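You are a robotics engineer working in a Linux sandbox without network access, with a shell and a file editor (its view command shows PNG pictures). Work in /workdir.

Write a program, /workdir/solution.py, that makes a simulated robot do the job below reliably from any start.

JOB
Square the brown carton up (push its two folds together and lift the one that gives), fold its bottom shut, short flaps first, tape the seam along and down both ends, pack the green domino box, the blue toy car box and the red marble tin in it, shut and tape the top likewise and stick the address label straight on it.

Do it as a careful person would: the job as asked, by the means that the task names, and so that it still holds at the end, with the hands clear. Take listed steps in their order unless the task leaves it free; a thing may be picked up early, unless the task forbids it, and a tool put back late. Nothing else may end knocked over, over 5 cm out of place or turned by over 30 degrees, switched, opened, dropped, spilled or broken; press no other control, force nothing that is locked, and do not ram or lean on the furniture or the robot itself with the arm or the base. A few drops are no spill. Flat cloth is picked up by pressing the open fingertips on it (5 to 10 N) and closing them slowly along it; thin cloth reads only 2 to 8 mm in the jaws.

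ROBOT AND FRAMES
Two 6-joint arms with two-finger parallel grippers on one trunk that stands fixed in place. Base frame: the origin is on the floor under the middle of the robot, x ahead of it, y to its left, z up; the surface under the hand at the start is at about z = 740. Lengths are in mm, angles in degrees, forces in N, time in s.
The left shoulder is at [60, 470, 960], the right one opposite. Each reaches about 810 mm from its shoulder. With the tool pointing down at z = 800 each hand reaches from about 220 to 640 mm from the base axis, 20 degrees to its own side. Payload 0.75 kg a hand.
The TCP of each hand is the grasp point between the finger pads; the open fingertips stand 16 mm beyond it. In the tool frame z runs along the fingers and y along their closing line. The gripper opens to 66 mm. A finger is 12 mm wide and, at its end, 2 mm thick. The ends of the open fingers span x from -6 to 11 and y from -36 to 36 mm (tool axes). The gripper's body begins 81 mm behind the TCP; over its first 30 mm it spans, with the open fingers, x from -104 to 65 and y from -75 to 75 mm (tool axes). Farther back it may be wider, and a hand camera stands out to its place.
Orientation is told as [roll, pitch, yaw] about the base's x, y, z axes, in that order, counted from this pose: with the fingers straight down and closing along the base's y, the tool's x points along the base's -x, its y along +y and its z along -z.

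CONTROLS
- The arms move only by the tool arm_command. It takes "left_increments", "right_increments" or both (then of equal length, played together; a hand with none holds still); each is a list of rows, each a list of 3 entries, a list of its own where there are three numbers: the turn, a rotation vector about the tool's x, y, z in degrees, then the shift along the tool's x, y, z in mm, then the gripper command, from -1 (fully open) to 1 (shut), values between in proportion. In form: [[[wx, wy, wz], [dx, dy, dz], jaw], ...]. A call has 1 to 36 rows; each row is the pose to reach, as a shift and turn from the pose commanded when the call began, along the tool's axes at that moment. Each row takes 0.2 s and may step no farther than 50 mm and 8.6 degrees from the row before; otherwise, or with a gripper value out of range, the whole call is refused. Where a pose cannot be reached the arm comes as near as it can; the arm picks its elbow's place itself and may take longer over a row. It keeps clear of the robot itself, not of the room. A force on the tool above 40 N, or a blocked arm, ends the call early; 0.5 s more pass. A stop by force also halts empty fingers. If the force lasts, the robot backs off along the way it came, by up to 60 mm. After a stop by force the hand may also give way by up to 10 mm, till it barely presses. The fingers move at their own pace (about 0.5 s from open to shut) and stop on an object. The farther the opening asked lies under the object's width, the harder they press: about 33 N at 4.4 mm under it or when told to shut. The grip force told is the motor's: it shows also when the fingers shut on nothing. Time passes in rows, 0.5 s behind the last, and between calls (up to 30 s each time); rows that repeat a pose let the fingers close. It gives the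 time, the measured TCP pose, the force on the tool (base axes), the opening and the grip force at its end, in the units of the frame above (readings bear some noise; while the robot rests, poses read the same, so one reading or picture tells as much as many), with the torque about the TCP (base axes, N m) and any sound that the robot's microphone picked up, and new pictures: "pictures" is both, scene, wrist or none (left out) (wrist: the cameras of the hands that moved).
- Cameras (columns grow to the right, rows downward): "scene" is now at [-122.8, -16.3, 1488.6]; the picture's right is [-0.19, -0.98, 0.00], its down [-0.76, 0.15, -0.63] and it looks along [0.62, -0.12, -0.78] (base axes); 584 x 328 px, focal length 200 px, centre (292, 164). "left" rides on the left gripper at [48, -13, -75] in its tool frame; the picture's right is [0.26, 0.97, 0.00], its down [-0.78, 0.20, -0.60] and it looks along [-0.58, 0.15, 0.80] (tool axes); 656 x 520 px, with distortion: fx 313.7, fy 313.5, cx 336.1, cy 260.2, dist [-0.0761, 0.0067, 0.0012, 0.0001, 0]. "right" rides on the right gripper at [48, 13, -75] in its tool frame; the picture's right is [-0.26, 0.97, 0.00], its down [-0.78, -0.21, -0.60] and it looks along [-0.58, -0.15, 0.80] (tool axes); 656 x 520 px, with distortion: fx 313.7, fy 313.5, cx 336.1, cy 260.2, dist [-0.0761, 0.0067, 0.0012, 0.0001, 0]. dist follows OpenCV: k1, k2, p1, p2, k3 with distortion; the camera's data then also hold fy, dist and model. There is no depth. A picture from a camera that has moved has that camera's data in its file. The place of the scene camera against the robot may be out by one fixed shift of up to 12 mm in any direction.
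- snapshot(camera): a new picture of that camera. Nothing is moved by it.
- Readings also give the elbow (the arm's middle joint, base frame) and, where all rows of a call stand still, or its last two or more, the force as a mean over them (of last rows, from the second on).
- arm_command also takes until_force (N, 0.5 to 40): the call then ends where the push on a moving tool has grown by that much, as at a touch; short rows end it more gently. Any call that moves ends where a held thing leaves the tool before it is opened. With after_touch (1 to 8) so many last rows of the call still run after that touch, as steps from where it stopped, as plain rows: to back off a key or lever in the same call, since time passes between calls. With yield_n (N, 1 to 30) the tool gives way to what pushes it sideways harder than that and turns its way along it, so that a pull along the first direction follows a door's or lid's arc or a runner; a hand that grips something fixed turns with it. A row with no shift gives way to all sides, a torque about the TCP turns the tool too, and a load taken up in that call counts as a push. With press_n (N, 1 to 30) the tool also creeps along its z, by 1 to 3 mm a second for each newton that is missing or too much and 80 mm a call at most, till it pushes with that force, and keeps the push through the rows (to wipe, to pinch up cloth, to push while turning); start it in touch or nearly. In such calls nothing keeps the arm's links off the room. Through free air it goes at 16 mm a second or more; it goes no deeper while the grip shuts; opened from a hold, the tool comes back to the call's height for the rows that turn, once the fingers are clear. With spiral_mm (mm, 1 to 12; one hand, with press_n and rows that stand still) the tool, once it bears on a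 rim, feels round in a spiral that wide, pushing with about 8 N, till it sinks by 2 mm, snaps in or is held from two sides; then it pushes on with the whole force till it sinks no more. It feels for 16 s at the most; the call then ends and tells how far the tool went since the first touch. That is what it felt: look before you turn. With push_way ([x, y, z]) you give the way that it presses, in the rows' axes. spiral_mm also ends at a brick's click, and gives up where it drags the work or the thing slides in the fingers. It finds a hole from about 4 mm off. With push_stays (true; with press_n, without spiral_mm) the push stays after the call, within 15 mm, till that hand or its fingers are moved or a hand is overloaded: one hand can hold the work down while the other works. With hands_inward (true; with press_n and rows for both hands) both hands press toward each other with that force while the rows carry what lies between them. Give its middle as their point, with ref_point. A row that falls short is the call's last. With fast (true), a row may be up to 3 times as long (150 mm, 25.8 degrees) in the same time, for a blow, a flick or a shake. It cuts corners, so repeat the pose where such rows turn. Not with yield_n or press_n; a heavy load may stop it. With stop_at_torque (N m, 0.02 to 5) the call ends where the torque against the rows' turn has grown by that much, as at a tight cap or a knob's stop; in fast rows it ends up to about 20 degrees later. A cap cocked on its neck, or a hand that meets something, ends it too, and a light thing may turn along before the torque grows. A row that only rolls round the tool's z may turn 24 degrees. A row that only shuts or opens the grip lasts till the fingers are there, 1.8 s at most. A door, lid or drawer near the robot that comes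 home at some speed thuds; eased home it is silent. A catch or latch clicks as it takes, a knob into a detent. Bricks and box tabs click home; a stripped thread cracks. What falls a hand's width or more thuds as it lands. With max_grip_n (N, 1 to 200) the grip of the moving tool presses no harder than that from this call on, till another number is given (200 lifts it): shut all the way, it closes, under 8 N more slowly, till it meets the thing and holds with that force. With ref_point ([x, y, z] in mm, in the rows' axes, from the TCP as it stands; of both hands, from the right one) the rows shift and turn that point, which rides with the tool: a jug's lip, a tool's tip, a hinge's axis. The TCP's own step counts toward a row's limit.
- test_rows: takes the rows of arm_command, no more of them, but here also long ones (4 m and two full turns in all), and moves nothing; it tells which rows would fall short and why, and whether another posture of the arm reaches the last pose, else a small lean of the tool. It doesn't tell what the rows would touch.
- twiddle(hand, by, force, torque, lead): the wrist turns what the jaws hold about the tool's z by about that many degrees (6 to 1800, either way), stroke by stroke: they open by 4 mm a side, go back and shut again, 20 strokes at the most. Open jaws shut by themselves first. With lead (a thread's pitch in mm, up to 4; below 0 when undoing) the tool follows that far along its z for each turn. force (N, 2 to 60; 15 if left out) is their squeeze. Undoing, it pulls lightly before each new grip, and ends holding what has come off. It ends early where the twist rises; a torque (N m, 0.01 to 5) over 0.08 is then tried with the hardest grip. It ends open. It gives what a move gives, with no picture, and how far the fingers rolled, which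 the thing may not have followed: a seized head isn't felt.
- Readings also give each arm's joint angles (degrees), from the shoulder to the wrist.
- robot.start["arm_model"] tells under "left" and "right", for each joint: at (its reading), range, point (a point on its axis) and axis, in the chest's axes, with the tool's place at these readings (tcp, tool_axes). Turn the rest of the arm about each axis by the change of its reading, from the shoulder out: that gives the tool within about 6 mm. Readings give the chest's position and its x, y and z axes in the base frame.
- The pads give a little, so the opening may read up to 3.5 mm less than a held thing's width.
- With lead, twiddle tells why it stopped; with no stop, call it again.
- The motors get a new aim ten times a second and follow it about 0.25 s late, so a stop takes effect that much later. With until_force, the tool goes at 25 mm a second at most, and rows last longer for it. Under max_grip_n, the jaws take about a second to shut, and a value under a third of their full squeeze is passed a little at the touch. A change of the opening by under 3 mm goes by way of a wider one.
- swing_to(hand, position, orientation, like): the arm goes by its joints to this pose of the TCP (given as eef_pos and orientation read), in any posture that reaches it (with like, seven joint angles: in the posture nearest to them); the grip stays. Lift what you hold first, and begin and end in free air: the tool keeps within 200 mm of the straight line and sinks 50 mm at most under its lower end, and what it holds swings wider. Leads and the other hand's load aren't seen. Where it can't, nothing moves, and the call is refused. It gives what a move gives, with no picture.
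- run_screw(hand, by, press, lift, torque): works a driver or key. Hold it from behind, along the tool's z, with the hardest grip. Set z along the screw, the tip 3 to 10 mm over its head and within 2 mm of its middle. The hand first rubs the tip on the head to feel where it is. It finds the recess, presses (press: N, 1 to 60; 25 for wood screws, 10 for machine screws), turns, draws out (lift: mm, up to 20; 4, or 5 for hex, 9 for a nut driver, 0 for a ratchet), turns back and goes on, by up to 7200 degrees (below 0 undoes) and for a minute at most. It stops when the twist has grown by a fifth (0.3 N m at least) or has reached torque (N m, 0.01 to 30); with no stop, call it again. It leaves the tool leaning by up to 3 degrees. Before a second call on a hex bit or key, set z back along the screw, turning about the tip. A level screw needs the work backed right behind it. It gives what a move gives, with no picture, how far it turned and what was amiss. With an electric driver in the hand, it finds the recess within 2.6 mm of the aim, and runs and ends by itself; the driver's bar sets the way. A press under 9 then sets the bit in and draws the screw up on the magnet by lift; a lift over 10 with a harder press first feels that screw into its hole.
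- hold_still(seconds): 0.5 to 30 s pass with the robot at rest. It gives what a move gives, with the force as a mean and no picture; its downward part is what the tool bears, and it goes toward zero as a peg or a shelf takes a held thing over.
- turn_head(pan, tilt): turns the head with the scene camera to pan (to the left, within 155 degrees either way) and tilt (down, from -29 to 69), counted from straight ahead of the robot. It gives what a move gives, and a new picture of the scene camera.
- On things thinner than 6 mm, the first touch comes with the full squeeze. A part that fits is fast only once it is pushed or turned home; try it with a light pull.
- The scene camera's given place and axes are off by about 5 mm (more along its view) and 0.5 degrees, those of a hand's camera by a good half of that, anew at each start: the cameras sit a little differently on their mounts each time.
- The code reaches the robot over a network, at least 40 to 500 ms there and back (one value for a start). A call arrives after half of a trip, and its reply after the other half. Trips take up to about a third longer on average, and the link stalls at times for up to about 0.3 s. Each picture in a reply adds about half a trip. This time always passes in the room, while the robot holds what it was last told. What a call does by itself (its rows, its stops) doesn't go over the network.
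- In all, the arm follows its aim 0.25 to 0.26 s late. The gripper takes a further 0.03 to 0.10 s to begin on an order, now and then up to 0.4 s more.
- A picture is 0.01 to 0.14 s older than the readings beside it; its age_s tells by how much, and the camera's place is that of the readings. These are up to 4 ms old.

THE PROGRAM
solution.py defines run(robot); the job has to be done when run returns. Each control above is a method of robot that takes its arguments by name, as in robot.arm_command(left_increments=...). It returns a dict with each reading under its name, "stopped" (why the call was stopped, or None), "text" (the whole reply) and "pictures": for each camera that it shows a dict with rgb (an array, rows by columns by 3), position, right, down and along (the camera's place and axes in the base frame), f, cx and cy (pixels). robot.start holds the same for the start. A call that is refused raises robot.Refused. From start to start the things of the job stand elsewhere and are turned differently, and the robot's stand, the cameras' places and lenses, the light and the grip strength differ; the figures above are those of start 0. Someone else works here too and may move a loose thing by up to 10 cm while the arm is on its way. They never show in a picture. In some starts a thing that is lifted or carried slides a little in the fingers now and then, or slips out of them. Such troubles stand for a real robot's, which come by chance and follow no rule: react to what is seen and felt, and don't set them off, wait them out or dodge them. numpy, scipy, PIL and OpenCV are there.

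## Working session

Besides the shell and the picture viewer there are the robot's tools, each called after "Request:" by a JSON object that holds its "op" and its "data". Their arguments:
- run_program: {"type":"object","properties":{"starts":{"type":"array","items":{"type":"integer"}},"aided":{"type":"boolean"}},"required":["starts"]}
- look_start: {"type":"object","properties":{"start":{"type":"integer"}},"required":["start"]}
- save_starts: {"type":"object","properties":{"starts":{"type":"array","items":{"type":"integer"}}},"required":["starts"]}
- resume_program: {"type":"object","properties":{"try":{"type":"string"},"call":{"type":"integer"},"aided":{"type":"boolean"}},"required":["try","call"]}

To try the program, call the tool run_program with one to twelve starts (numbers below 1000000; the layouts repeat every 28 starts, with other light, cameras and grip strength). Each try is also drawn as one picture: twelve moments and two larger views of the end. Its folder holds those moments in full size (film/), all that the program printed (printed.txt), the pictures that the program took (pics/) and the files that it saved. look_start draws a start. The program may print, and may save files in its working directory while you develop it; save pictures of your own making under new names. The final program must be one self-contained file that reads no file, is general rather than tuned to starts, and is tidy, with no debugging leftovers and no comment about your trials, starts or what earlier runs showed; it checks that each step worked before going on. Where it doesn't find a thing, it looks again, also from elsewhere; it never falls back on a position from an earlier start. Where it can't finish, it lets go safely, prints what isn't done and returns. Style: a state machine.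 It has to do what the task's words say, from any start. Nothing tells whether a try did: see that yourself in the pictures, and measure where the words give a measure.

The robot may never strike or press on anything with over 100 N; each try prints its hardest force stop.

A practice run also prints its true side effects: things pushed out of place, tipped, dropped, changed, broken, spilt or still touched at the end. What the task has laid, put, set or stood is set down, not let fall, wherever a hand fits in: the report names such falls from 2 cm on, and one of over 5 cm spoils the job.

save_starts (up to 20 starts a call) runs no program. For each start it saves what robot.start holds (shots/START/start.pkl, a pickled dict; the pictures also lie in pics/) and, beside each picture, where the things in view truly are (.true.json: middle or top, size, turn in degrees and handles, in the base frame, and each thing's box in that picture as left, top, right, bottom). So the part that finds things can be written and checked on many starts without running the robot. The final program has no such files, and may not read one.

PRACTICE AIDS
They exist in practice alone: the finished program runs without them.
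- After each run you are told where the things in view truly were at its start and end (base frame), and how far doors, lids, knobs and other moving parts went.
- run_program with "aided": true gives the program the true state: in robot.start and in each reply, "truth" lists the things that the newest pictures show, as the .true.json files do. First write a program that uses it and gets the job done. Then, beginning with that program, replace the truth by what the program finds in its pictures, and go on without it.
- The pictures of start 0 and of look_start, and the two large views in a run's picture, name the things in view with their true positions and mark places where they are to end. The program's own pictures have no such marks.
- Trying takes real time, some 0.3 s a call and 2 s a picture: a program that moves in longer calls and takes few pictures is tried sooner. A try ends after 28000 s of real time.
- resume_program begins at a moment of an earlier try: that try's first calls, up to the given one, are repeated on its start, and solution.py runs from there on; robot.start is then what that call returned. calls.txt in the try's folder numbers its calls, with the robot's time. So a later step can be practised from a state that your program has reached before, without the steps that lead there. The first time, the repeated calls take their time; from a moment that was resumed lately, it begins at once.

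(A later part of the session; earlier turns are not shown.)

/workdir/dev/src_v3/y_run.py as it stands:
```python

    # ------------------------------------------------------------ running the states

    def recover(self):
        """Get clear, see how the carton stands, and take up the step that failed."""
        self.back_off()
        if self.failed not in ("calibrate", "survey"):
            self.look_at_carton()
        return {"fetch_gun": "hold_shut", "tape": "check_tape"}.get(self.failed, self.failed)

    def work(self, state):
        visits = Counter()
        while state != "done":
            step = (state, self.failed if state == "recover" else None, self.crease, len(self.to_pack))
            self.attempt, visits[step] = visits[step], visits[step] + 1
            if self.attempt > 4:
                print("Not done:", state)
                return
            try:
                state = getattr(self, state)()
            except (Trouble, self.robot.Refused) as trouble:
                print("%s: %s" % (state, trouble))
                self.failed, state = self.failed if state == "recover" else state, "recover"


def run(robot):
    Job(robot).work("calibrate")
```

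```bash
cd /workdir && cat src/g_bench.py src/y_run.py
```

```text
# ---------------------------------------------------------------- looking, picking up and putting down

PARK = V(0, 0, 90, 0, 85, 0)
NO_PUSH = np.zeros(3)
SKEWS = (0, 6, -6, 12, -12, 18, -18)


def slant(lean, x, y):
    """The direction that leans from straight down toward (x, y)."""
    return V(x * sind(lean), y * sind(lean), -cosd(lean))


def hand(frame, tips, pointing, x):
    """The tool pose with the fingertips at a point of a frame, and the tool's z and x along its directions."""
    return frame @ Pose(tips, axes(pointing, x=V(*x))).shifted(0, 0, -16)


def place(x, y, yaw):
    return Pose((x, y, TABLE), Rz(yaw))


class Bench(Rig):
    """The robot with its skills for any loose thing."""

    @property
    def free_arms(self):
        return [arm for arm in self.arms if not arm.push.any()]

    def park(self, *arms):
        for arm in arms or self.free_arms:
            self.travel(arm, PARK, jaw=None if arm.held else OPEN)

    def view(self, arm, target, offset):
        self.point_camera(arm, target, offset)
        return self.picture(arm)

    def point_camera(self, arm, target, offset):
        """Bring a hand camera to about that offset from the target, with the target clear of the fingers."""
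        obstacles = self.obstacles(arm)
        home = unit(SHOULDER[arm.side] + V(150, 0, 250) - target - offset)
        for eye in target + offset + np.outer((0, 35, 70, 110, 160), home):
            options = []
            for spin in range(0, 360, 15):
                camera = Pose(eye, axes(target - eye, x=V(0, 1, 0.01)) @ Rz(spin) @ Rx(-18))
                options += [q for q in postures(arm.side, camera @ arm.mount.inv())[:1] if slack(q) > 6 and q[4] > 18]
            options.sort(key=lambda q: joint_length(q, V(*q[:3], 0, 70, 0)) + 0.5 * joint_length(q, arm.q_goal))
            for q in options:
                if clearance(arm, q, obstacles) > 30:
                    return self.travel(arm, q, jaw=None if arm.held else OPEN)
        raise Trouble("the %s camera cannot get a view" % arm.side)

    def in_the_way(self, thing):
        """Parts of other things that could be taken for this one."""
        return [part for other in self.things if other.pose and other is not thing
                and set(other.colours) & set(thing.colours + ["orange"] * ("brown" in thing.colours)) for part in other.parts()]

    def confirm(self, thing, cameras, spread, **options):
        """Fit the thing to pictures. If they do not bear that out, it is left as it was."""
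        return self.confirm_best(thing, cameras, [(thing.angles, spread)], **options)

    def confirm_best(self, thing, cameras, guesses, seen=0.3, coarsest=16):
        """The same from several guesses, each of them angles and a spread."""
        before, results = thing.pose, [(0.6, thing.pose, thing.angles)]
        for angles, spread in guesses:
            thing.pose, thing.angles = before, angles
            match = fit(thing, cameras, spread, self.in_the_way(thing), coarsest)
            results.append((match.quality * (match.seen >= seen), thing.pose, thing.angles))
        _, thing.pose, thing.angles = max(results, key=lambda result: result[0])
        return thing.pose is not before

    def spot(self, thing, camera):
        """Search one picture for the thing. If it is not there, it is left as it was."""
        before = thing.pose
        match = search(thing, camera, self.in_the_way(thing))
        if match.quality < 0.6 or match.seen < 0.45:
            thing.pose = before
        return thing.pose is not before

    def find(self, thing, scene=None):
        """Search the whole table: from the head, and then from both hands at several places."""
        if scene is None:
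            self.park()
        if self.spot(thing, scene or self.picture()):
            return
        for arm, x, y in ((self.left, 450, 230), (self.right, 450, -400), (self.left, 450, -30), (self.right, 600, -150),
                          (self.left, 300, 200), (self.right, 300, -300)):
            if arm in self.free_arms:
                if self.spot(thing, self.view(arm, V(x, y, TABLE), V(-60, 60 * SIDE[arm.side], 430))):
                    return
                self.park(arm)
        raise Trouble("the %s is not to be found" % thing.name)

    def locate(self, thing, arm):
        """Measure a small thing's pose from close by."""
        if not thing.pose:
            self.find(thing)
        for offset in (V(-60, 20, 240), V(-40, 90, 260), V(-130, -30, 280)):
            camera = self.view(arm, thing.middle, offset * V(1, SIDE[arm.side], 1))
            if self.confirm(thing, [camera], on_table(20, 15), seen=0.6):
                return
            self.find(thing)
        raise Trouble("the %s is not clear to see" % thing.name)

    def has_moved(self, thing, camera, by):
        """Whether a new picture shows that the thing is not where it was measured."""
        before, spread, others = thing.pose, on_table(by, 0.6 * by, *0 * thing.angles), self.in_the_way(thing)
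        unmoved, match = (fit(thing, [camera], spread, others, coarsest) for coarsest in (0, 16))
        shift = np.linalg.norm(thing.pose.at(thing.points) - before.at(thing.points), axis=1).max()
        if shift < by or match.quality < max(0.6, unmoved.quality + 0.05):
            thing.pose = before
        return match.seen > 0.15 and (thing.pose is not before or max(match.quality, unmoved.quality) < 0.45)

    def room(self, stages, *but):
        """The least clearance over poses of the hands; far below zero if one is out of reach."""
        solids, least = Solids(self.surroundings(*but)), 1e3
        for arm in stages[0]:
            try:
                q = self.posture_for(arm, [stage[arm] for stage in stages])
            except Trouble:
                return -1e3
            for stage in stages:
                q = nearest_posture(arm.side, stage[arm], q)
                least = min(least, clearance(arm, q, solids), 1.5 * abs(q[4]), 5 * slack(q))
        return least

    def roomiest(self, options, stages_of, *but, enough=15.0):
        """The first option whose poses have room enough, or else the first with about the most."""
        rooms = []
        for option in options:
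            rooms.append((self.room(stages_of(option), *but), option))
            if rooms[-1][0] >= enough:
                return option
        best = max(room for room, _ in rooms)
        return next(option for room, option in rooms if room > best - 2)

    def pick_up(self, arm, thing, grasps, opening, weight, skews=SKEWS):
        """Take a thing by the best of some grasps, which are tool poses in its frame.

        Where room is short the hand comes askew, and the closing fingers turn the thing.
        """
        def tool(grasp, skew):
            return thing.pose @ grasp.turned(skew * UP, grasp.p)

        options = [(grasp, skew) for skew in skews for grasp in grasps]
        for _ in range(4):
            self.locate(thing, arm)
            grasp, skew = self.roomiest(options, lambda option: [{arm: tool(*option)}], thing, enough=12)
            q = self.posture_for(arm, [tool(grasp, skew)])
            self.travel(arm, raised(arm.side, q, 70))
            self.glide(arm, [raised(arm.side, q, thing.points[:, 2].max() + 16 - grasp.at(0, 0, 16)[2])], step=15)
            self.settle(arm, within=1.5)
            if not self.has_moved(thing, self.picture(arm), 6):
                self.glide(arm, [q], step=6, jaws={arm: [jaw_for(opening)]})
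                self.settle(arm, within=2)
                if arm.blocked:
                    options.remove((grasp, skew))
                else:
                    self.grip({arm: SHUT})
                    if abs(arm.gap - thing.width) < 5:
                        break
                    self.grip({arm: jaw_for(opening)})
            self.rise(arm, 70)
        else:
            raise Trouble("the %s could not be picked up" % thing.name)
        off = tool(grasp, skew).local(arm.pose.p) * V(1, 0, 1)
        arm.held, arm.hold, self.taken_at = thing, grasp.shifted(*off).inv(), arm.q
        self.rise(arm, 20, step=5, push={arm: weight * UP})
        self.rise(arm, 50)

    def rise(self, arm, by, step=15, **options):
        self.glide(arm, [raised(arm.side, arm.q_goal, by)], step=step, **options)

    def check_hold(self, arm, *viewers):
        """See whether the thing has slid or turned in the fingers, and allow for that."""
        thing = arm.held
        if arm.gap < thing.width / 2:
            raise Trouble("the %s has slipped out of the hand" % thing.name)
        if self.confirm(thing, [self.picture(viewer) for viewer in viewers], V(0, 10, 0, 10, 0, 6)):
            arm.hold = arm.pose.inv() @ thing.pose

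    def let_go(self, arm):
        thing, arm.held = arm.held, None
        thing.pose = place(*thing.pose.p[:2], thing.pose.yaw)
        self.grip({arm: jaw_for(thing.width + 12)})

    def put_back(self, arm):
        """Set what the hand holds down where it was taken from."""
        self.travel(arm, raised(arm.side, self.taken_at, 70))
        self.rise(arm, -56)
        self.settle(arm)
        self.rise(arm, -15, step=3, push={arm: NO_PUSH})
        self.let_go(arm)
        self.rise(arm, 80)

    def back_off(self):
        """Stop pushing, put down what is held, and get the hands clear."""
        for arm in self.arms:
            if arm.held and arm.gap < arm.held.width / 2:
                arm.held.pose, arm.held = None, None
            if clearance(arm, arm.q, self.obstacles(arm)) < 25:
                if not arm.held and arm.gap < 30:
                    self.grip({arm: jaw_for(min(arm.gap + 20, 36))})
                away = arm.goal.shifted(0, 0, -25)
                self.move({arm: [within_reach(arm.side, away + z * UP) for z in (5, 60)]}, step=10, push={arm: NO_PUSH})
        for arm in self.arms:
            if arm.held:
                self.put_back(arm)
        self.park()

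    # ------------------------------------------------------------ running the states

    def recover(self):
        self.back_off()
        if self.crease == UPRIGHT and self.to_pack and not self.to_pack[0].thing.pose:
            return "check_packed"
        return self.after_trouble

    def not_done(self):
        """The parts of the job that are still open."""
        bottom_up = self.crease == BOTTOM_UP
        parts = [("squaring the carton", self.carton.shape is lying_carton), ("shutting and taping its bottom", bottom_up and not self.taped),
                 *(("packing the " + packing.thing.name, True) for packing in self.to_pack),
                 ("shutting and taping its top", bottom_up or not self.taped), ("sticking the label on", True)]
        return ", ".join(name for name, is_open in parts if is_open)

    def work(self, state):
        visits = Counter()
        while state != "done":
            step = state, self.crease, len(self.to_pack)
            self.attempt, visits[step] = visits[step], visits[step] + 1
            if self.attempt >= {"inspect": 30, "recover": 10}.get(state, 5):
                with suppress(Trouble, self.robot.Refused):
                    self.back_off()
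                print("Not done:", self.not_done())
                return
            try:
                state = getattr(self, state)()
            except (Trouble, self.robot.Refused) as trouble:
                print("%s: %s" % (state, trouble))
                state = "recover"


def run(robot):
    Job(robot).work("calibrate")
```

```bash
cd /workdir && sed -n 232,300p src/h_job.py
```

```text
        def squeeze(stage):
            inward = 8 * unit(stage[right].p - stage[left].p)
            return {left: inward, right: -inward}

        self.approach([beside(way[0], 28, 20)] + stages, jaw_for(42))
        self.move([beside(way[0], 12, 0), stages[0]], step=6)
        self.press(squeeze(stages[0]))
        if norm(right.pose.p - left.pose.p) < norm(stages[0][right].p - stages[0][left].p) - 12:
            raise Trouble("the carton is not between the hands")
        self.move(stages[1], step=7, spin=4)
        self.move(stages[2:-1], spin=5, push=squeeze(stages[-1]))
        self.move(stages[-1], step=5)
        self.press({left: NO_PUSH, right: NO_PUSH})
        self.move([beside(way[-1], 14, 8), beside(way[-1], 34, 60)], step=10)

    def stand_up(self):
        """Tip the tube onto its top end, so that the bottom flaps point up."""
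        def hands(frame, tilt, away=0):
            return {arm: hand(frame, (end * (END + away + 6 * sind(tilt)), 0, 0), slant(90 - tilt, -end, 0), (0, 0, -1))
                    for arm, end in zip(self.arms, (-1, 1))}

        lying = self.carton.pose.shifted(0, -18, 88)
        standing = self.folding_place @ Pose((0, 0, 152), Rx(-90))
        tilt = self.roomiest((30, 38, 22, 14), lambda t: [hands(lying, t, 28), hands(lying, t)], self.carton)
        turning = [((lying + 110 * UP).blend(standing + 46 * UP, t), 0) for t in np.linspace(0.2, 1, 5)]
        self.carry(hands, [(lying, tilt), (lying + 80 * UP, 0)] + turning + [(standing + 15 * UP, 0), (standing, 0)])
        self.carton.shape, self.doubts = partial(standing_carton, BOTTOM_UP), [5, 15, 15, 15, 15]
        self.expect(self.folding_place, 0, 0, 0, 0, 0)
        return "inspect"

    def turn_over(self):
        """Roll the carton over between the hands, onto its taped bottom."""
        def hands(frame, tilt, away=0):
            return {arm: hand(frame @ Pose((0, 0, 0), Ry(twist)), (0, side * (FLANK + away + 6 * sind(abs(tilt))), 0),
                              slant(90 - tilt, 0, -side), UP) for arm, side, twist in zip(self.arms, (1, -1), (-15, 15))}

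        start, end = self.carton.pose + 116 * UP, self.work_place @ Pose((0, 0, 73), Ry(180))
        rolling = [(Pose(self.work_place.p + 222 * UP, Rz(-22) @ Ry(-angle)), 0) for angle in range(0, 181, 15)]
        self.carry(hands, [(start, 40), (start + 30 * UP, 34)] + rolling + [(end + 15 * UP, -42), (end - 3 * UP, -42)])
        self.crease, self.carton.shape, self.doubts = UPRIGHT, partial(standing_carton, UPRIGHT), [2, 5, 5, 5, 5]
        self.carton.print_colours = ["green", "blue", "red"]
        self.expect(self.work_place, -self.carton.angles[0], 0, 0, 0, 0)
        self.ends_down = self.taped = False
        return "inspect"

    def shift(self):
        """Bring a carton that has been displaced back to its place, by the two walls that face the hands."""
        def hands(frame, tilt, away=0):
            return {arm: within_reach(arm.side, hand(frame, (0, side * (half + away + 6 * sind(tilt)), 0), slant(90 - tilt, 0, -side), UP))
                    for arm, side in zip(self.arms, (1, -1))}

        quarters = round((self.carton.pose.yaw + self.place.yaw + 20) / 180)
        half, grasp = END if quarters % 2 else FLANK, Pose((0, 0, self.crease - 45), Rz(-90 * quarters))
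        start, end = self.carton.pose @ grasp, self.place @ grasp
        self.carry(hands, [(start, 42), (start + 10 * UP, 42), (end + 10 * UP, 42), (end, 42)])
        self.carton.pose = self.place
        return "inspect"

    # ------------------------------------------------------------ folding the flaps

    def over_end(self, frame, along, rise):
        """An open hand over an end of the carton, its fingers one behind the other along it."""
        return hand(frame, (along, 20, self.crease - 4 + rise), slant(15, 0, 1), (0, -1, 0))

    def behind_short_flap(self, end, angle, away=0):
        """The inner finger behind a short flap, so that the outer one stays outside the wall."""
        out = np.interp(angle, (0, 24, 90), (18, 4, 2)) + away
        along = END + 31.5 - 50 * sind(angle) + out * cosd(angle)
        return self.over_end(self.carton.pose, end * along, 50 * cosd(angle) + 2 * sind(angle))
```

```bash
cd /workdir && cat src/c_rig.py
```

```text
# ---------------------------------------------------------------- moving the arms

OPEN, SHUT = -1.0, 1.0
Row = namedtuple("Row", "aim q play jaw push")


def jaw_for(gap):
    return float(np.clip(1 - gap / 33.0, OPEN, SHUT))


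class Arm:
    """One arm. All poses and joint angles are true ones, that is readings plus offsets."""

    SOFTNESS = V(0.33, 0.21, 0.2, 0.72, 0.3, 2.0)    # degrees that each joint gives per N m
    MASSES = V(0.92, 0.87, 0.3)                      # kg, as if at elbow, wrist and TCP

    def __init__(self, side):
        self.side = side
        self.offsets = np.zeros(6)      # true joint angles less the motors' readings
        self.mount = None               # the hand camera in the tool frame
        self.table_colour = None        # as that camera sees it
        self.q_read = None
        self.aim = None                 # pose last commanded, as the motors count
        self.unsure = True              # whether that pose is in doubt, as at first and after a stop
        self.q_goal = None              # joint angles last asked for
        self.play = np.zeros(6)         # the way each joint last moved, -1 to 1
        self.trim = np.zeros(6)         # lag that the friction model leaves over
        self.push = np.zeros(3)         # force that the tool is to exert
        self.jaw = OPEN
        self.force = np.zeros(3)
        self.gap = 66.0
        self.held = None                # the thing in the fingers
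        self.hold = None                # its pose in the tool frame

    def read(self, reply):
        self.q_read = np.delete(V(*reply[self.side + "_joint angles"]), 2)
        self.as_read = Pose(reply[self.side + "_eef_pos"], from_rpy(reply[self.side + "_orientation"]))
        self.force = V(*reply[self.side + "_ft_force"])
        self.gap = reply[self.side + "_finger_gap"]

    @property
    def q(self):
        return self.q_read + self.offsets

    @property
    def pose(self):
        return forward(self.side, self.q)

    @property
    def goal(self):
        return forward(self.side, self.q_goal)

    @property
    def tips(self):
        return self.pose.at(0, 0, 16)

    @property
    def blocked(self):
        """Whether the hand feels more force than friction and the wanted push account for."""
        return norm(self.force + self.push) > 17

    @property
    def load(self):
        """Points on what the hand holds, in the tool frame."""
        return self.hold.at(self.held.bulk) if self.held else np.zeros((0, 3))

    def command_for(self, q, play, push=(0, 0, 0)):
        """The pose to command so that weight, friction and the push leave the joints at q."""
        arms = levers(self.side, q)
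        load = -9.81 * arms[:, :, 2] @ self.MASSES
        sag = V(0, 0.31, -0.16, 0, 0.05, 0) + V(0, 0.165, 0.13, 0.86, 0.26, 0) * load
        friction = V(0.18, 0.52, 0.43, 0.15, 0.26, 0.2) + V(0, 0.098, 0, 0.25, 0.07, 0) * np.abs(load)
        return forward(self.side, q - self.offsets - sag + friction * play - self.trim + self.give(q, push), Pose(SHOULDER[self.side]))

    def give(self, q, push):
        """How far the joints give way under a push."""
        return self.SOFTNESS * (levers(self.side, q)[:, 2] @ push) if np.any(push) else np.zeros(6)

    def solve(self, pose, near=None):
        q = nearest_posture(self.side, pose, self.q_goal if near is None else near)
        if q is None or slack(q) < 0:
            raise Trouble("the %s hand cannot reach %s" % (self.side, np.round(pose.p)))
        return q


class Rig:
    """Both arms, and the calls that move them."""

    ROW, ROWS = (49.0, 8.4), 36

    def __init__(self, robot):
        self.robot = robot
        self.left, self.right = self.arms = Arm("left"), Arm("right")
        self.things = []                # what stands on the table
        self.fences = []                # further parts to keep out of
        self.head = ORIGIN              # correction to the told pose of the scene camera
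        self.table_colour = None        # as that camera sees it
        self.sounds = []                # all that the microphone has picked up
        self.take(robot.start)
        for arm in self.arms:
            arm.aim, arm.q_goal = arm.as_read, arm.q
            arm.mount = arm.as_read.inv() @ mount_of(robot.start["pictures"][arm.side])

    def take(self, reply):
        for line in re.findall(r"^heard: (.*)", reply.get("text", ""), re.MULTILINE):
            self.sounds += line.split(", ")
        for arm in self.arms:
            if arm.side + "_eef_pos" in reply:
                arm.read(reply)
                if arm.held:
                    arm.held.pose = arm.pose @ arm.hold
        return reply

    def call(self, name, **arguments):
        return self.take(getattr(self.robot, name)(**arguments))

    def swing(self, arm, q, push=(0, 0, 0)):
        """Go by the joints through free air. This also makes the commanded pose known exactly."""
        arm.play = np.clip(np.trunc((q - arm.q) / 0.3), -1, 1)
        arm.trim = np.zeros(6)
        aim = arm.command_for(q, arm.play, push)
        reply = self.call("swing_to", hand=arm.side, position=aim.p.tolist(), orientation=to_rpy(aim.R).tolist(),
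                          like=np.insert(q - arm.offsets, 2, 0).tolist())
        arm.aim, arm.q_goal, arm.unsure = aim, np.array(q), bool(reply["stopped"])

    def run(self, joints, jaws=None, push=None, rest=False, **options):
        """Play lists of joint angles, one list for each moving arm, in step. Trouble if that is stopped.

        jaws gives lists of gripper commands likewise, push the forces to build up on the way.
        With rest the command ends in the middle of the friction, where the joints do not creep.
        """
        count = max(len(qs) for qs in joints.values())
        plan = {}
        for arm, qs in joints.items():
            grips, force = (jaws or {}).get(arm, [arm.jaw]), (push or {}).get(arm, arm.push)
            plan[arm] = [(qs[min(i, len(qs) - 1)], grips[min(i, len(grips) - 1)],
                          arm.push + (force - arm.push) * min(i + 1, count) / count, i < count + 2)
                         for i in range(count + 3 * rest)]
        done, slips = 0, 0
        while done < count + 3 * rest:
            rows, reached = self.rows_for({arm: steps[done:] for arm, steps in plan.items()})
            stop = self.send(rows, options)
            if not stop:
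                done += reached[-1]
                continue
            # Fingers that only brush past card count as holding it, so this stop can be idle.
            slips += 1
            if "left the tool" not in stop or slips > 12 or any(arm.held and arm.gap < arm.held.width / 2 for arm in joints):
                raise Trouble(stop.splitlines()[0])
            for arm in joints:
                self.swing(arm, arm.q, plan[arm][min(done + reached[-1], count) - 1][2])
            row = re.search(r"row (\d+)", stop)
            done += ([0] + reached)[min(int(row.group(1)) - 1, len(reached))] if row else 0

    def rows_for(self, plan):
        """Rows for one call, and for each row how many steps of the plan are done after it."""
        last = {arm: Row(arm.aim, arm.q_goal, arm.play, arm.jaw, arm.push) for arm in plan}
        rows, reached = {arm: [] for arm in plan}, []
        for i, steps in enumerate(zip(*plan.values())):
            new, parts = {}, 1
            for arm, (q, jaw, force, moving) in zip(plan, steps):
                urge = q - last[arm].q if norm(q - last[arm].q) > 0.01 else arm.give(q, force - last[arm].push)
                play = np.clip(last[arm].play + urge / 0.15, -1, 1) * moving
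                arm.trim = arm.trim * np.exp(-np.abs(q - last[arm].q) / 4)
                new[arm] = Row(arm.command_for(q, play, force), q, play, jaw, force)
                parts = max(parts, *np.ceil(np.divide(last[arm].aim.gap(new[arm].aim), self.ROW)).astype(int))
            if len(reached) + parts > self.ROWS and reached:
                break
            for arm in plan:
                rows[arm] += [new[arm]._replace(aim=last[arm].aim.blend(new[arm].aim, t))
                              for t in np.arange(1, parts + 1) / parts]
            reached += [i] * (parts - 1) + [i + 1]
            last = new
        return rows, reached

    def send(self, rows, options):
        """One call of arm_command. Gives the reason if it was stopped."""
        arguments = dict(options, pictures="none")
        for arm, arm_rows in rows.items():
            steps = [(arm.aim.inv() @ row.aim, row.jaw) for row in arm_rows]
            arguments[arm.side + "_increments"] = [[turn_of(s.R).tolist(), s.p.tolist(), float(jaw)] for s, jaw in steps]
        reply = self.call("arm_command", **arguments)
        for arm in self.arms:
            arm.unsure |= bool(reply["stopped"])
        for arm, arm_rows in rows.items():
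            if reply["stopped"]:
                row = min(arm_rows, key=lambda r: sum(r.aim.gap(arm.as_read)))
                arm.aim, arm.q_goal, arm.jaw, arm.push = arm.as_read, arm.q, row.jaw, np.zeros(3)
            else:
                arm.aim, arm.q_goal, arm.play, arm.jaw, arm.push = arm_rows[-1]
        return reply["stopped"]

    def move(self, paths, step=25.0, spin=6.0, hold=0, **options):
        """Move tools along straight lines. paths maps arms to their poses, or is a list of such maps."""
        if isinstance(paths, list):
            paths = {arm: [stage[arm] for stage in paths] for arm in paths[0]}
        paths = {arm: p if isinstance(p, list) else [p] for arm, p in paths.items()}
        now = {arm: arm.goal for arm in paths}
        joints = {arm: [] for arm in paths}
        for i in range(max(len(p) for p in paths.values())):
            ahead = {arm: p[min(i, len(p) - 1)] for arm, p in paths.items()}
            parts = max(1, *(int(np.ceil(max(np.divide(now[arm].gap(ahead[arm]), (step, spin))) - 1e-6)) for arm in paths))
            for arm in paths:
                for t in np.arange(1, parts + 1) / parts:
                    joints[arm].append(arm.solve(now[arm].blend(ahead[arm], t), joints[arm][-1] if joints[arm] else None))
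            now = ahead
        self.run({arm: qs + qs[-1:] * hold for arm, qs in joints.items()}, **options)

    def glide(self, arm, stops, step=42.0, spin=7.5, past=None, **options):
        """Move by the joints, evenly, through a list of joint angles, and more slowly close past solids."""
        joints, q = [], arm.q_goal
        for stop in stops:
            probe = [forward(arm.side, q + t * (stop - q)) for t in np.linspace(0, 1, 9)]
            parts = max(max(np.divide(a.gap(b), (step, spin))) for a, b in zip(probe, probe[1:])) * 8
            parts = int(np.ceil(max(parts, np.abs(stop - q).max() / 10, 1)))
            for ahead in np.linspace(q, stop, parts + 1)[1:]:
                rows = int(np.ceil(55 / max(clearance(arm, ahead, past), 20))) if past else 1
                joints += list(np.linspace(q, ahead, rows + 1)[1:])
                q = ahead
        self.run({arm: joints}, **options)

    def other(self, arm):
        return self.left if arm is self.right else self.right

    def standing(self, *but):
        """The things with a known place that are in no hand."""
        return [t for t in self.things if t.pose and t not in but + (self.left.held, self.right.held)]

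    def surroundings(self, *but):
        return FURNITURE + self.fences + [part for thing in self.standing(*but) for part in thing.room_taken()]

    def obstacles(self, arm):
        return Solids(self.surroundings() + room_taken(self.other(arm)))

    def posture_for(self, arm, poses):
        """Joint angles for the first pose, such that the others can follow without a wrist flip."""
        best = None
        for first in postures(arm.side, poses[0]):
            qs = [first]
            for a, b in zip(poses, poses[1:]):
                for t in (0.25, 0.5, 0.75, 1):
                    qs.append(None if qs[-1] is None else nearest_posture(arm.side, a.blend(b, t), qs[-1]))
            if qs[-1] is not None and min(map(slack, qs)) >= 0:
                cost = joint_length(first, arm.q_goal) + 8 * max(12 - min(map(slack, qs)), 0) + 40 * (first[4] < 0)
                if best is None or cost < best[0]:
                    best = cost, first
        if best is None:
            raise Trouble("the %s hand cannot reach %s" % (arm.side, np.round(poses[0].p)))
        return best[1]

    def travel(self, arm, *poses, jaw=None):
        """Go round all obstacles to the first pose, or to joint angles. The other poses are the ones to follow."""
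        target = self.posture_for(arm, poses) if isinstance(poses[0], Pose) else poses[0]
        jaw = arm.jaw if jaw is None else jaw
        arm.gap = max(arm.gap, 33 * (1 - jaw))
        solids = self.obstacles(arm)
        self.glide(arm, find_route(arm, target, solids), past=solids, jaws={arm: [jaw]}, rest=not arm.unsure)
        if arm.unsure:
            self.swing(arm, target, arm.push)

    def settle(self, *arms, within=2.5, tries=2):
        """Correct what is left between the goal and the reading. For free air only."""
        for _ in range(tries):
            off = [a for a in arms if max(np.divide(a.pose.gap(a.goal), (1, 0.4))) > within and not a.blocked]
            if not off:
                return
            for arm in off:
                error = arm.q - arm.q_goal
                error[np.abs(error) < V(0.06, 0.06, 0.08, 0.15, 0.15, 0.25)] = 0
                reverse = error * arm.play > 0
                error[reverse & (np.abs(error) < 0.25)] = 0
                arm.play = np.where(error != 0, -np.sign(error), arm.play)
                arm.trim = np.clip(np.where(reverse & (error != 0), -0.1 * np.sign(error), arm.trim + error), -2, 2)
            self.run({arm: [arm.q_goal] for arm in off}, rest=True)

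    def grip(self, jaws, rows=3, **options):
        self.run({arm: [arm.q_goal] * rows for arm in jaws}, {arm: [jaw] for arm, jaw in jaws.items()}, **options)

    def press(self, forces, rows=3):
        self.run({arm: [arm.q_goal] * rows for arm in forces}, push=forces)

    def bear_down(self, arm, force):
        """Press down, and go lower till that is felt."""
        self.press({arm: -force * UP})
        for _ in range(3):
            if arm.force[2] < 0.75 * force:
                self.move({arm: arm.goal - 3 * UP})

    def picture(self, arm=None):
        """A new picture of an arm's camera, or of the scene camera, with its true place."""
        name = arm.side if arm else "scene"
        data = self.call("snapshot", camera=name)["pictures"][name]
        hands = []
        for each in self.arms:
            fingers, limbs, body = arm_parts(each.side, each.q, each.gap)
            hands += fingers + limbs + [body] * (each is not arm)
        return Camera(data, arm.pose @ arm.mount if arm else self.head @ mount_of(data), hands, (arm or self).table_colour)
```

```bash
cd /workdir && cat src/a_geo.py src/b_route.py
```

```text
import re
from collections import Counter, namedtuple
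from contextlib import suppress
from functools import cached_property, partial

import numpy as np
import cv2
from scipy.linalg import block_diag
from scipy.sparse import coo_matrix
from scipy.sparse.csgraph import connected_components, shortest_path
from scipy.spatial import ConvexHull
from scipy.spatial.transform import Rotation

# ---------------------------------------------------------------- geometry

TABLE = 740.0
UP = np.array([0.0, 0.0, 1.0])
TOOL_DOWN = np.diag([-1.0, 1.0, -1.0])


def V(*values):
    return np.array(values, float)


def norm(v):
    return float(np.linalg.norm(v))


def unit(v):
    return np.asarray(v, float) / norm(v)


def wrap(angle, period=360.0):
    return (angle + period / 2) % period - period / 2


def sind(angle):
    return np.sin(np.radians(angle))


def cosd(angle):
    return np.cos(np.radians(angle))


def heading(v):
    return float(np.degrees(np.arctan2(v[1], v[0])))


def Rx(a):
    c, s = cosd(a), sind(a)
    return np.array([[1, 0, 0], [0, c, -s], [0, s, c]])


def Ry(a):
    c, s = cosd(a), sind(a)
    return np.array([[c, 0, s], [0, 1, 0], [-s, 0, c]])


def Rz(a):
    c, s = cosd(a), sind(a)
    return np.array([[c, -s, 0], [s, c, 0], [0, 0, 1]])


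def turn(vector):
    """Rotation matrix of a rotation vector in degrees."""
    return cv2.Rodrigues(np.radians(np.asarray(vector, float)))[0]


def turn_of(R):
    """Rotation vector, in degrees, of a rotation matrix."""
    return Rotation.from_matrix(R).as_rotvec(degrees=True)


def from_rpy(angles):
    return Rz(angles[2]) @ Ry(angles[1]) @ Rx(angles[0]) @ TOOL_DOWN


def to_rpy(R):
    return Rotation.from_matrix(R @ TOOL_DOWN).as_euler("xyz", degrees=True)


def axes(z, x=None, y=None):
    """Axes with the given z, and with x or y as near as can be to the given one."""
    z = unit(z)
    if x is not None:
        y = np.cross(z, x)
    x = unit(np.cross(y, z))
    return np.column_stack([x, np.cross(z, x), z])


class Pose:
    """A rigid frame. pose @ other chains frames; pose.at(...) maps points out of it."""

    def __init__(self, p, R=None):
        self.p = np.array(p, float)
        self.R = np.eye(3) if R is None else np.array(R, float)

    def __matmul__(self, other):
        return Pose(self.p + self.R @ other.p, self.R @ other.R)

    def __add__(self, shift):
        return Pose(self.p + shift, self.R)

    def __sub__(self, shift):
        return Pose(self.p - shift, self.R)

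    def inv(self):
        return Pose(-self.R.T @ self.p, self.R.T)

    def at(self, *point):
        return np.asarray(point[0] if len(point) == 1 else point, float) @ self.R.T + self.p

    def local(self, points):
        return (np.asarray(points, float) - self.p) @ self.R

    def shifted(self, *shift):
        return Pose(self.at(*shift), self.R)

    def turned(self, vector, about):
        R = turn(vector)
        return Pose(about + R @ (self.p - about), R @ self.R)

    def blend(self, other, t):
        return Pose(self.p + t * (other.p - self.p), self.R @ turn(t * turn_of(self.R.T @ other.R)))

    def gap(self, other):
        return norm(self.p - other.p), norm(turn_of(self.R.T @ other.R))

    @property
    def yaw(self):
        return heading(self.R[:, 0])


class Trouble(Exception):
    """A step that did not work out."""


# ---------------------------------------------------------------- arm kinematics

SHOULDER = {"left": V(60, 470, 960), "right": V(60, -470, 960)}
BASE = {side: Pose(point) for side, point in SHOULDER.items()}      # where calibration finds the shoulders to be
SIDE = {"left": 1.0, "right": -1.0}
UPPER_ARM, ELBOW_KINK, FOREARM, HAND = 305.94, 11.31, 300.0, 199.8
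JOINT_LOW = V(-175, -104, 2, -175, -105, -175)
JOINT_HIGH = V(175, 70, 178, 175, 126, 175)


def links(side, q, base=None):
    """Elbow, wrist centre and tool pose at the given joint angles, with the arm on its true base or another."""
    s, base = -SIDE[side], base or BASE[side]
    waist = base.R @ Rz(s * q[0])
    elbow = base.p + UPPER_ARM * (waist @ Ry(q[1] + ELBOW_KINK))[:, 2]
    forearm = waist @ Ry(q[1] + q[2])
    wrist = elbow + FOREARM * forearm[:, 2]
    R = forearm @ Rz(s * q[3]) @ Ry(q[4]) @ Rz(s * q[5])
    return elbow, wrist, Pose(wrist + HAND * R[:, 2], R)


def forward(side, q, base=None):
    return links(side, q, base)[2]


def levers(side, q):
    """How elbow, wrist and TCP move with each joint, in metres a radian: [joint, point, axis]."""
    def points(angles):
        elbow, wrist, tool = links(side, angles)
        return np.array([elbow, wrist, tool.p])
    return (np.array([points(q + 0.01 * row) for row in np.eye(6)]) - points(q)) / np.radians(10)


def postures(side, pose):
    """The two sets of joint angles that give a tool pose (none if it is too far)."""
    s, pose = -SIDE[side], BASE[side].inv() @ pose
    w = pose.p - HAND * pose.R[:, 2]
    d = norm(w)
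    if not 60 < d < UPPER_ARM + FOREARM - 0.3:
        return []
    lean = np.degrees(np.arctan2(np.hypot(w[0], w[1]), w[2]))
    q2 = lean - ELBOW_KINK - np.degrees(np.arccos((UPPER_ARM**2 + d * d - FOREARM**2) / (2 * UPPER_ARM * d)))
    q3 = lean - q2 + np.degrees(np.arccos((FOREARM**2 + d * d - UPPER_ARM**2) / (2 * FOREARM * d)))
    M = (Rz(heading(w)) @ Ry(q2 + q3)).T @ pose.R
    q4, q6 = heading(M[:, 2]), heading([-M[2, 0], M[2, 1]])
    q5 = np.degrees(np.arccos(np.clip(M[2, 2], -1, 1)))
    return [V(s * heading(w), q2, q3, s * wrap(q4 + flip), sign * q5, s * wrap(q6 + flip))
            for flip, sign in ((0, 1), (180, -1))]


def nearest_posture(side, pose, near):
    options = [near + wrap(q - near) for q in postures(side, pose)]
    return min(options, key=lambda q: norm(q - near)) if options else None


def within_reach(side, pose, reach=588.0):
    """The pose, leant about the fingertips toward the shoulder as far as the reach demands."""
    tips = pose.at(0, 0, 16)
    for _ in range(40):
        wrist = pose.at(0, 0, -HAND)
        if norm(wrist - SHOULDER[side]) <= reach:
            break
        pose = pose.turned(unit(np.cross(wrist - tips, SHOULDER[side] - tips)), tips)
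    return pose


def raised(side, q, rise):
    """Joint angles that put the TCP higher without use of the wrist, which may be near its dead point."""
    target, q = forward(side, q).p + rise * UP, np.array(q)
    for _ in range(3):
        q[:3] += np.degrees(np.linalg.solve(levers(side, q)[:3, 2].T, (target - forward(side, q).p) / 1000))
    return q


def slack(q):
    """Degrees left to the nearest joint limit; a nearly straight elbow counts as one."""
    return float(min(np.min(q - JOINT_LOW), np.min(JOINT_HIGH - q), q[2] - 22))

# ---------------------------------------------------------------- finding a free way


def lattice(xs, ys, zs):
    return np.array([(x, y, z) for x in xs for y in ys for z in zs], float)


GRIPPER_BODY = np.vstack([lattice((-18, 18), np.linspace(-78, 78, 5), (-75, -112)),
                          lattice((62,), (-34, 0, 34), (-75, -110)),
                          lattice((-119, -99, -79, -58), (-21, 0, 21), np.linspace(-88, -155, 5)),
                          lattice((-32, 32), (-32, 32), (-150, -200))])


FINGER = [np.vstack([lattice((-6, 11), (0, 3), (17,)), lattice((-15, 18), (0, 25), (-38,))]),
          lattice((-15, 18), (0, 42), (-40, -75))]


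def hand_points(gap):
    """Points on the outside of a hand, in the tool frame. The fingers are wedges."""
    fingers = [lattice((-6 - 0.25 * d, 11 + 0.25 * d), np.array([-1, 1]) * (gap / 2 + 2 + min(0.45 * d, 24)), (16 - d,))
               for d in (0, 22, 44, 66)]
    return np.vstack(fingers + [GRIPPER_BODY])


def arm_parts(side, q, gap):
    """Fingers, limbs and gripper body as convex parts, to blank them out of pictures."""
    elbow, wrist, tool = links(side, q)
    fingers = [tool.at(part * V(1, s, 1) + V(0, s * gap / 2, 0)) for s in (-1, 1) for part in FINGER]
    limbs = [np.vstack([lattice((-42, 42), (-42, 42), (-42, 42)) + end for end in ends])
             for ends in ((SHOULDER[side], elbow), (elbow, wrist))]
    return fingers, limbs, tool.at(GRIPPER_BODY)


class Solids:
    """Convex parts to keep clear of, each given by its corner points."""

    def __init__(self, parts):
        faces = [np.unique(ConvexHull(part).equations.round(4), axis=0) for part in parts]
        self.faces, self.first = np.vstack(faces), np.cumsum([0] + [len(f) for f in faces[:-1]])

    def distance(self, points):
        """About how far each point is from the nearest part; below zero inside."""
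        return np.maximum.reduceat(points @ self.faces[:, :3].T + self.faces[:, 3], self.first, axis=1).min(1)


ORIGIN = Pose((0, 0, 0))
FURNITURE = [lattice((0, 2000), (-2000, 2000), (0, TABLE)), lattice((-500, 185), (-800, 800), (0, 833))]    # table, stand


def instruction_card(table_edge):
    """The room at the back of the table where the card with the instructions leans."""
    return Pose((table_edge + 405, 0, TABLE), Ry(22)).at(lattice((0, 300), (-395, 110), (0, 320)))


def clearance(arm, q, solids):
    """The least distance from hand, load and forearm to the solids."""
    elbow, wrist, tool = links(arm.side, q)
    outline = tool.at(np.vstack([hand_points(arm.gap), arm.load]))
    return min(solids.distance(outline).min(), solids.distance(np.linspace(elbow, wrist, 6)).min() - 40)


def room_taken(arm):
    """An arm where it stands, as parts for the other one to avoid."""
    elbow, wrist, tool = links(arm.side, arm.q_goal)
    forearm = Pose(elbow, axes(wrist - elbow, x=UP)).at(lattice((-40, 40), (-40, 40), (-40, FOREARM + 40)))
    return [forearm] + [tool.at(part) for part in (hand_points(arm.gap), arm.load) if len(part)]


def joint_length(a, b):
    return norm((a - b) * V(1, 1, 0.8, 0.4, 0.5, 0.25))


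def find_route(arm, target, solids, margin=28.0):
    """Joint angles to pass, the target last, that keep the arm clear of the solids."""
    nodes = [arm.q_goal, target]
    ends = [(forward(arm.side, q), clearance(arm, q, solids)) for q in nodes]

    def free(q):
        tool = forward(arm.side, q)
        needed = min([margin] + [room - 4 + 0.15 * norm(tool.p - pose.p) for pose, room in ends])
        return slack(q) >= 0 and clearance(arm, q, solids) >= needed

    def open_between(a, b):
        steps = np.linspace(a, b, int(joint_length(a, b) / 1.5) + 2)
        return all(free(q) for q in np.random.default_rng(0).permutation(steps))

    random = np.random.default_rng(0)
    shut = set()
    for _ in range(8):
        while True:
            cost = np.array([[0 if (i, j) in shut else joint_length(a, b) + 10 for j, b in enumerate(nodes)]
                             for i, a in enumerate(nodes)])
            before = shortest_path(cost, indices=0, return_predecessors=True)[1]
            if before[1] < 0:
                break
            way = [1]
            while way[0]:
                way.insert(0, before[way[0]])
            blocked = next(((i, j) for i, j in zip(way, way[1:]) if not open_between(nodes[i], nodes[j])), None)
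            if blocked is None:
                return [nodes[i] for i in way[1:]]
            shut |= {blocked, blocked[::-1]}
        for t in np.repeat((0, 0.5, 1), 5):
            q = nodes[0] + t * (target - nodes[0]) + random.normal(V(-6, -14, 0, 0, 0, 0), V(10, 10, 12, 10, 14, 10))
            if free(q):
                nodes.append(q)
    raise Trouble("there is no free way for the %s arm" % arm.side)
```

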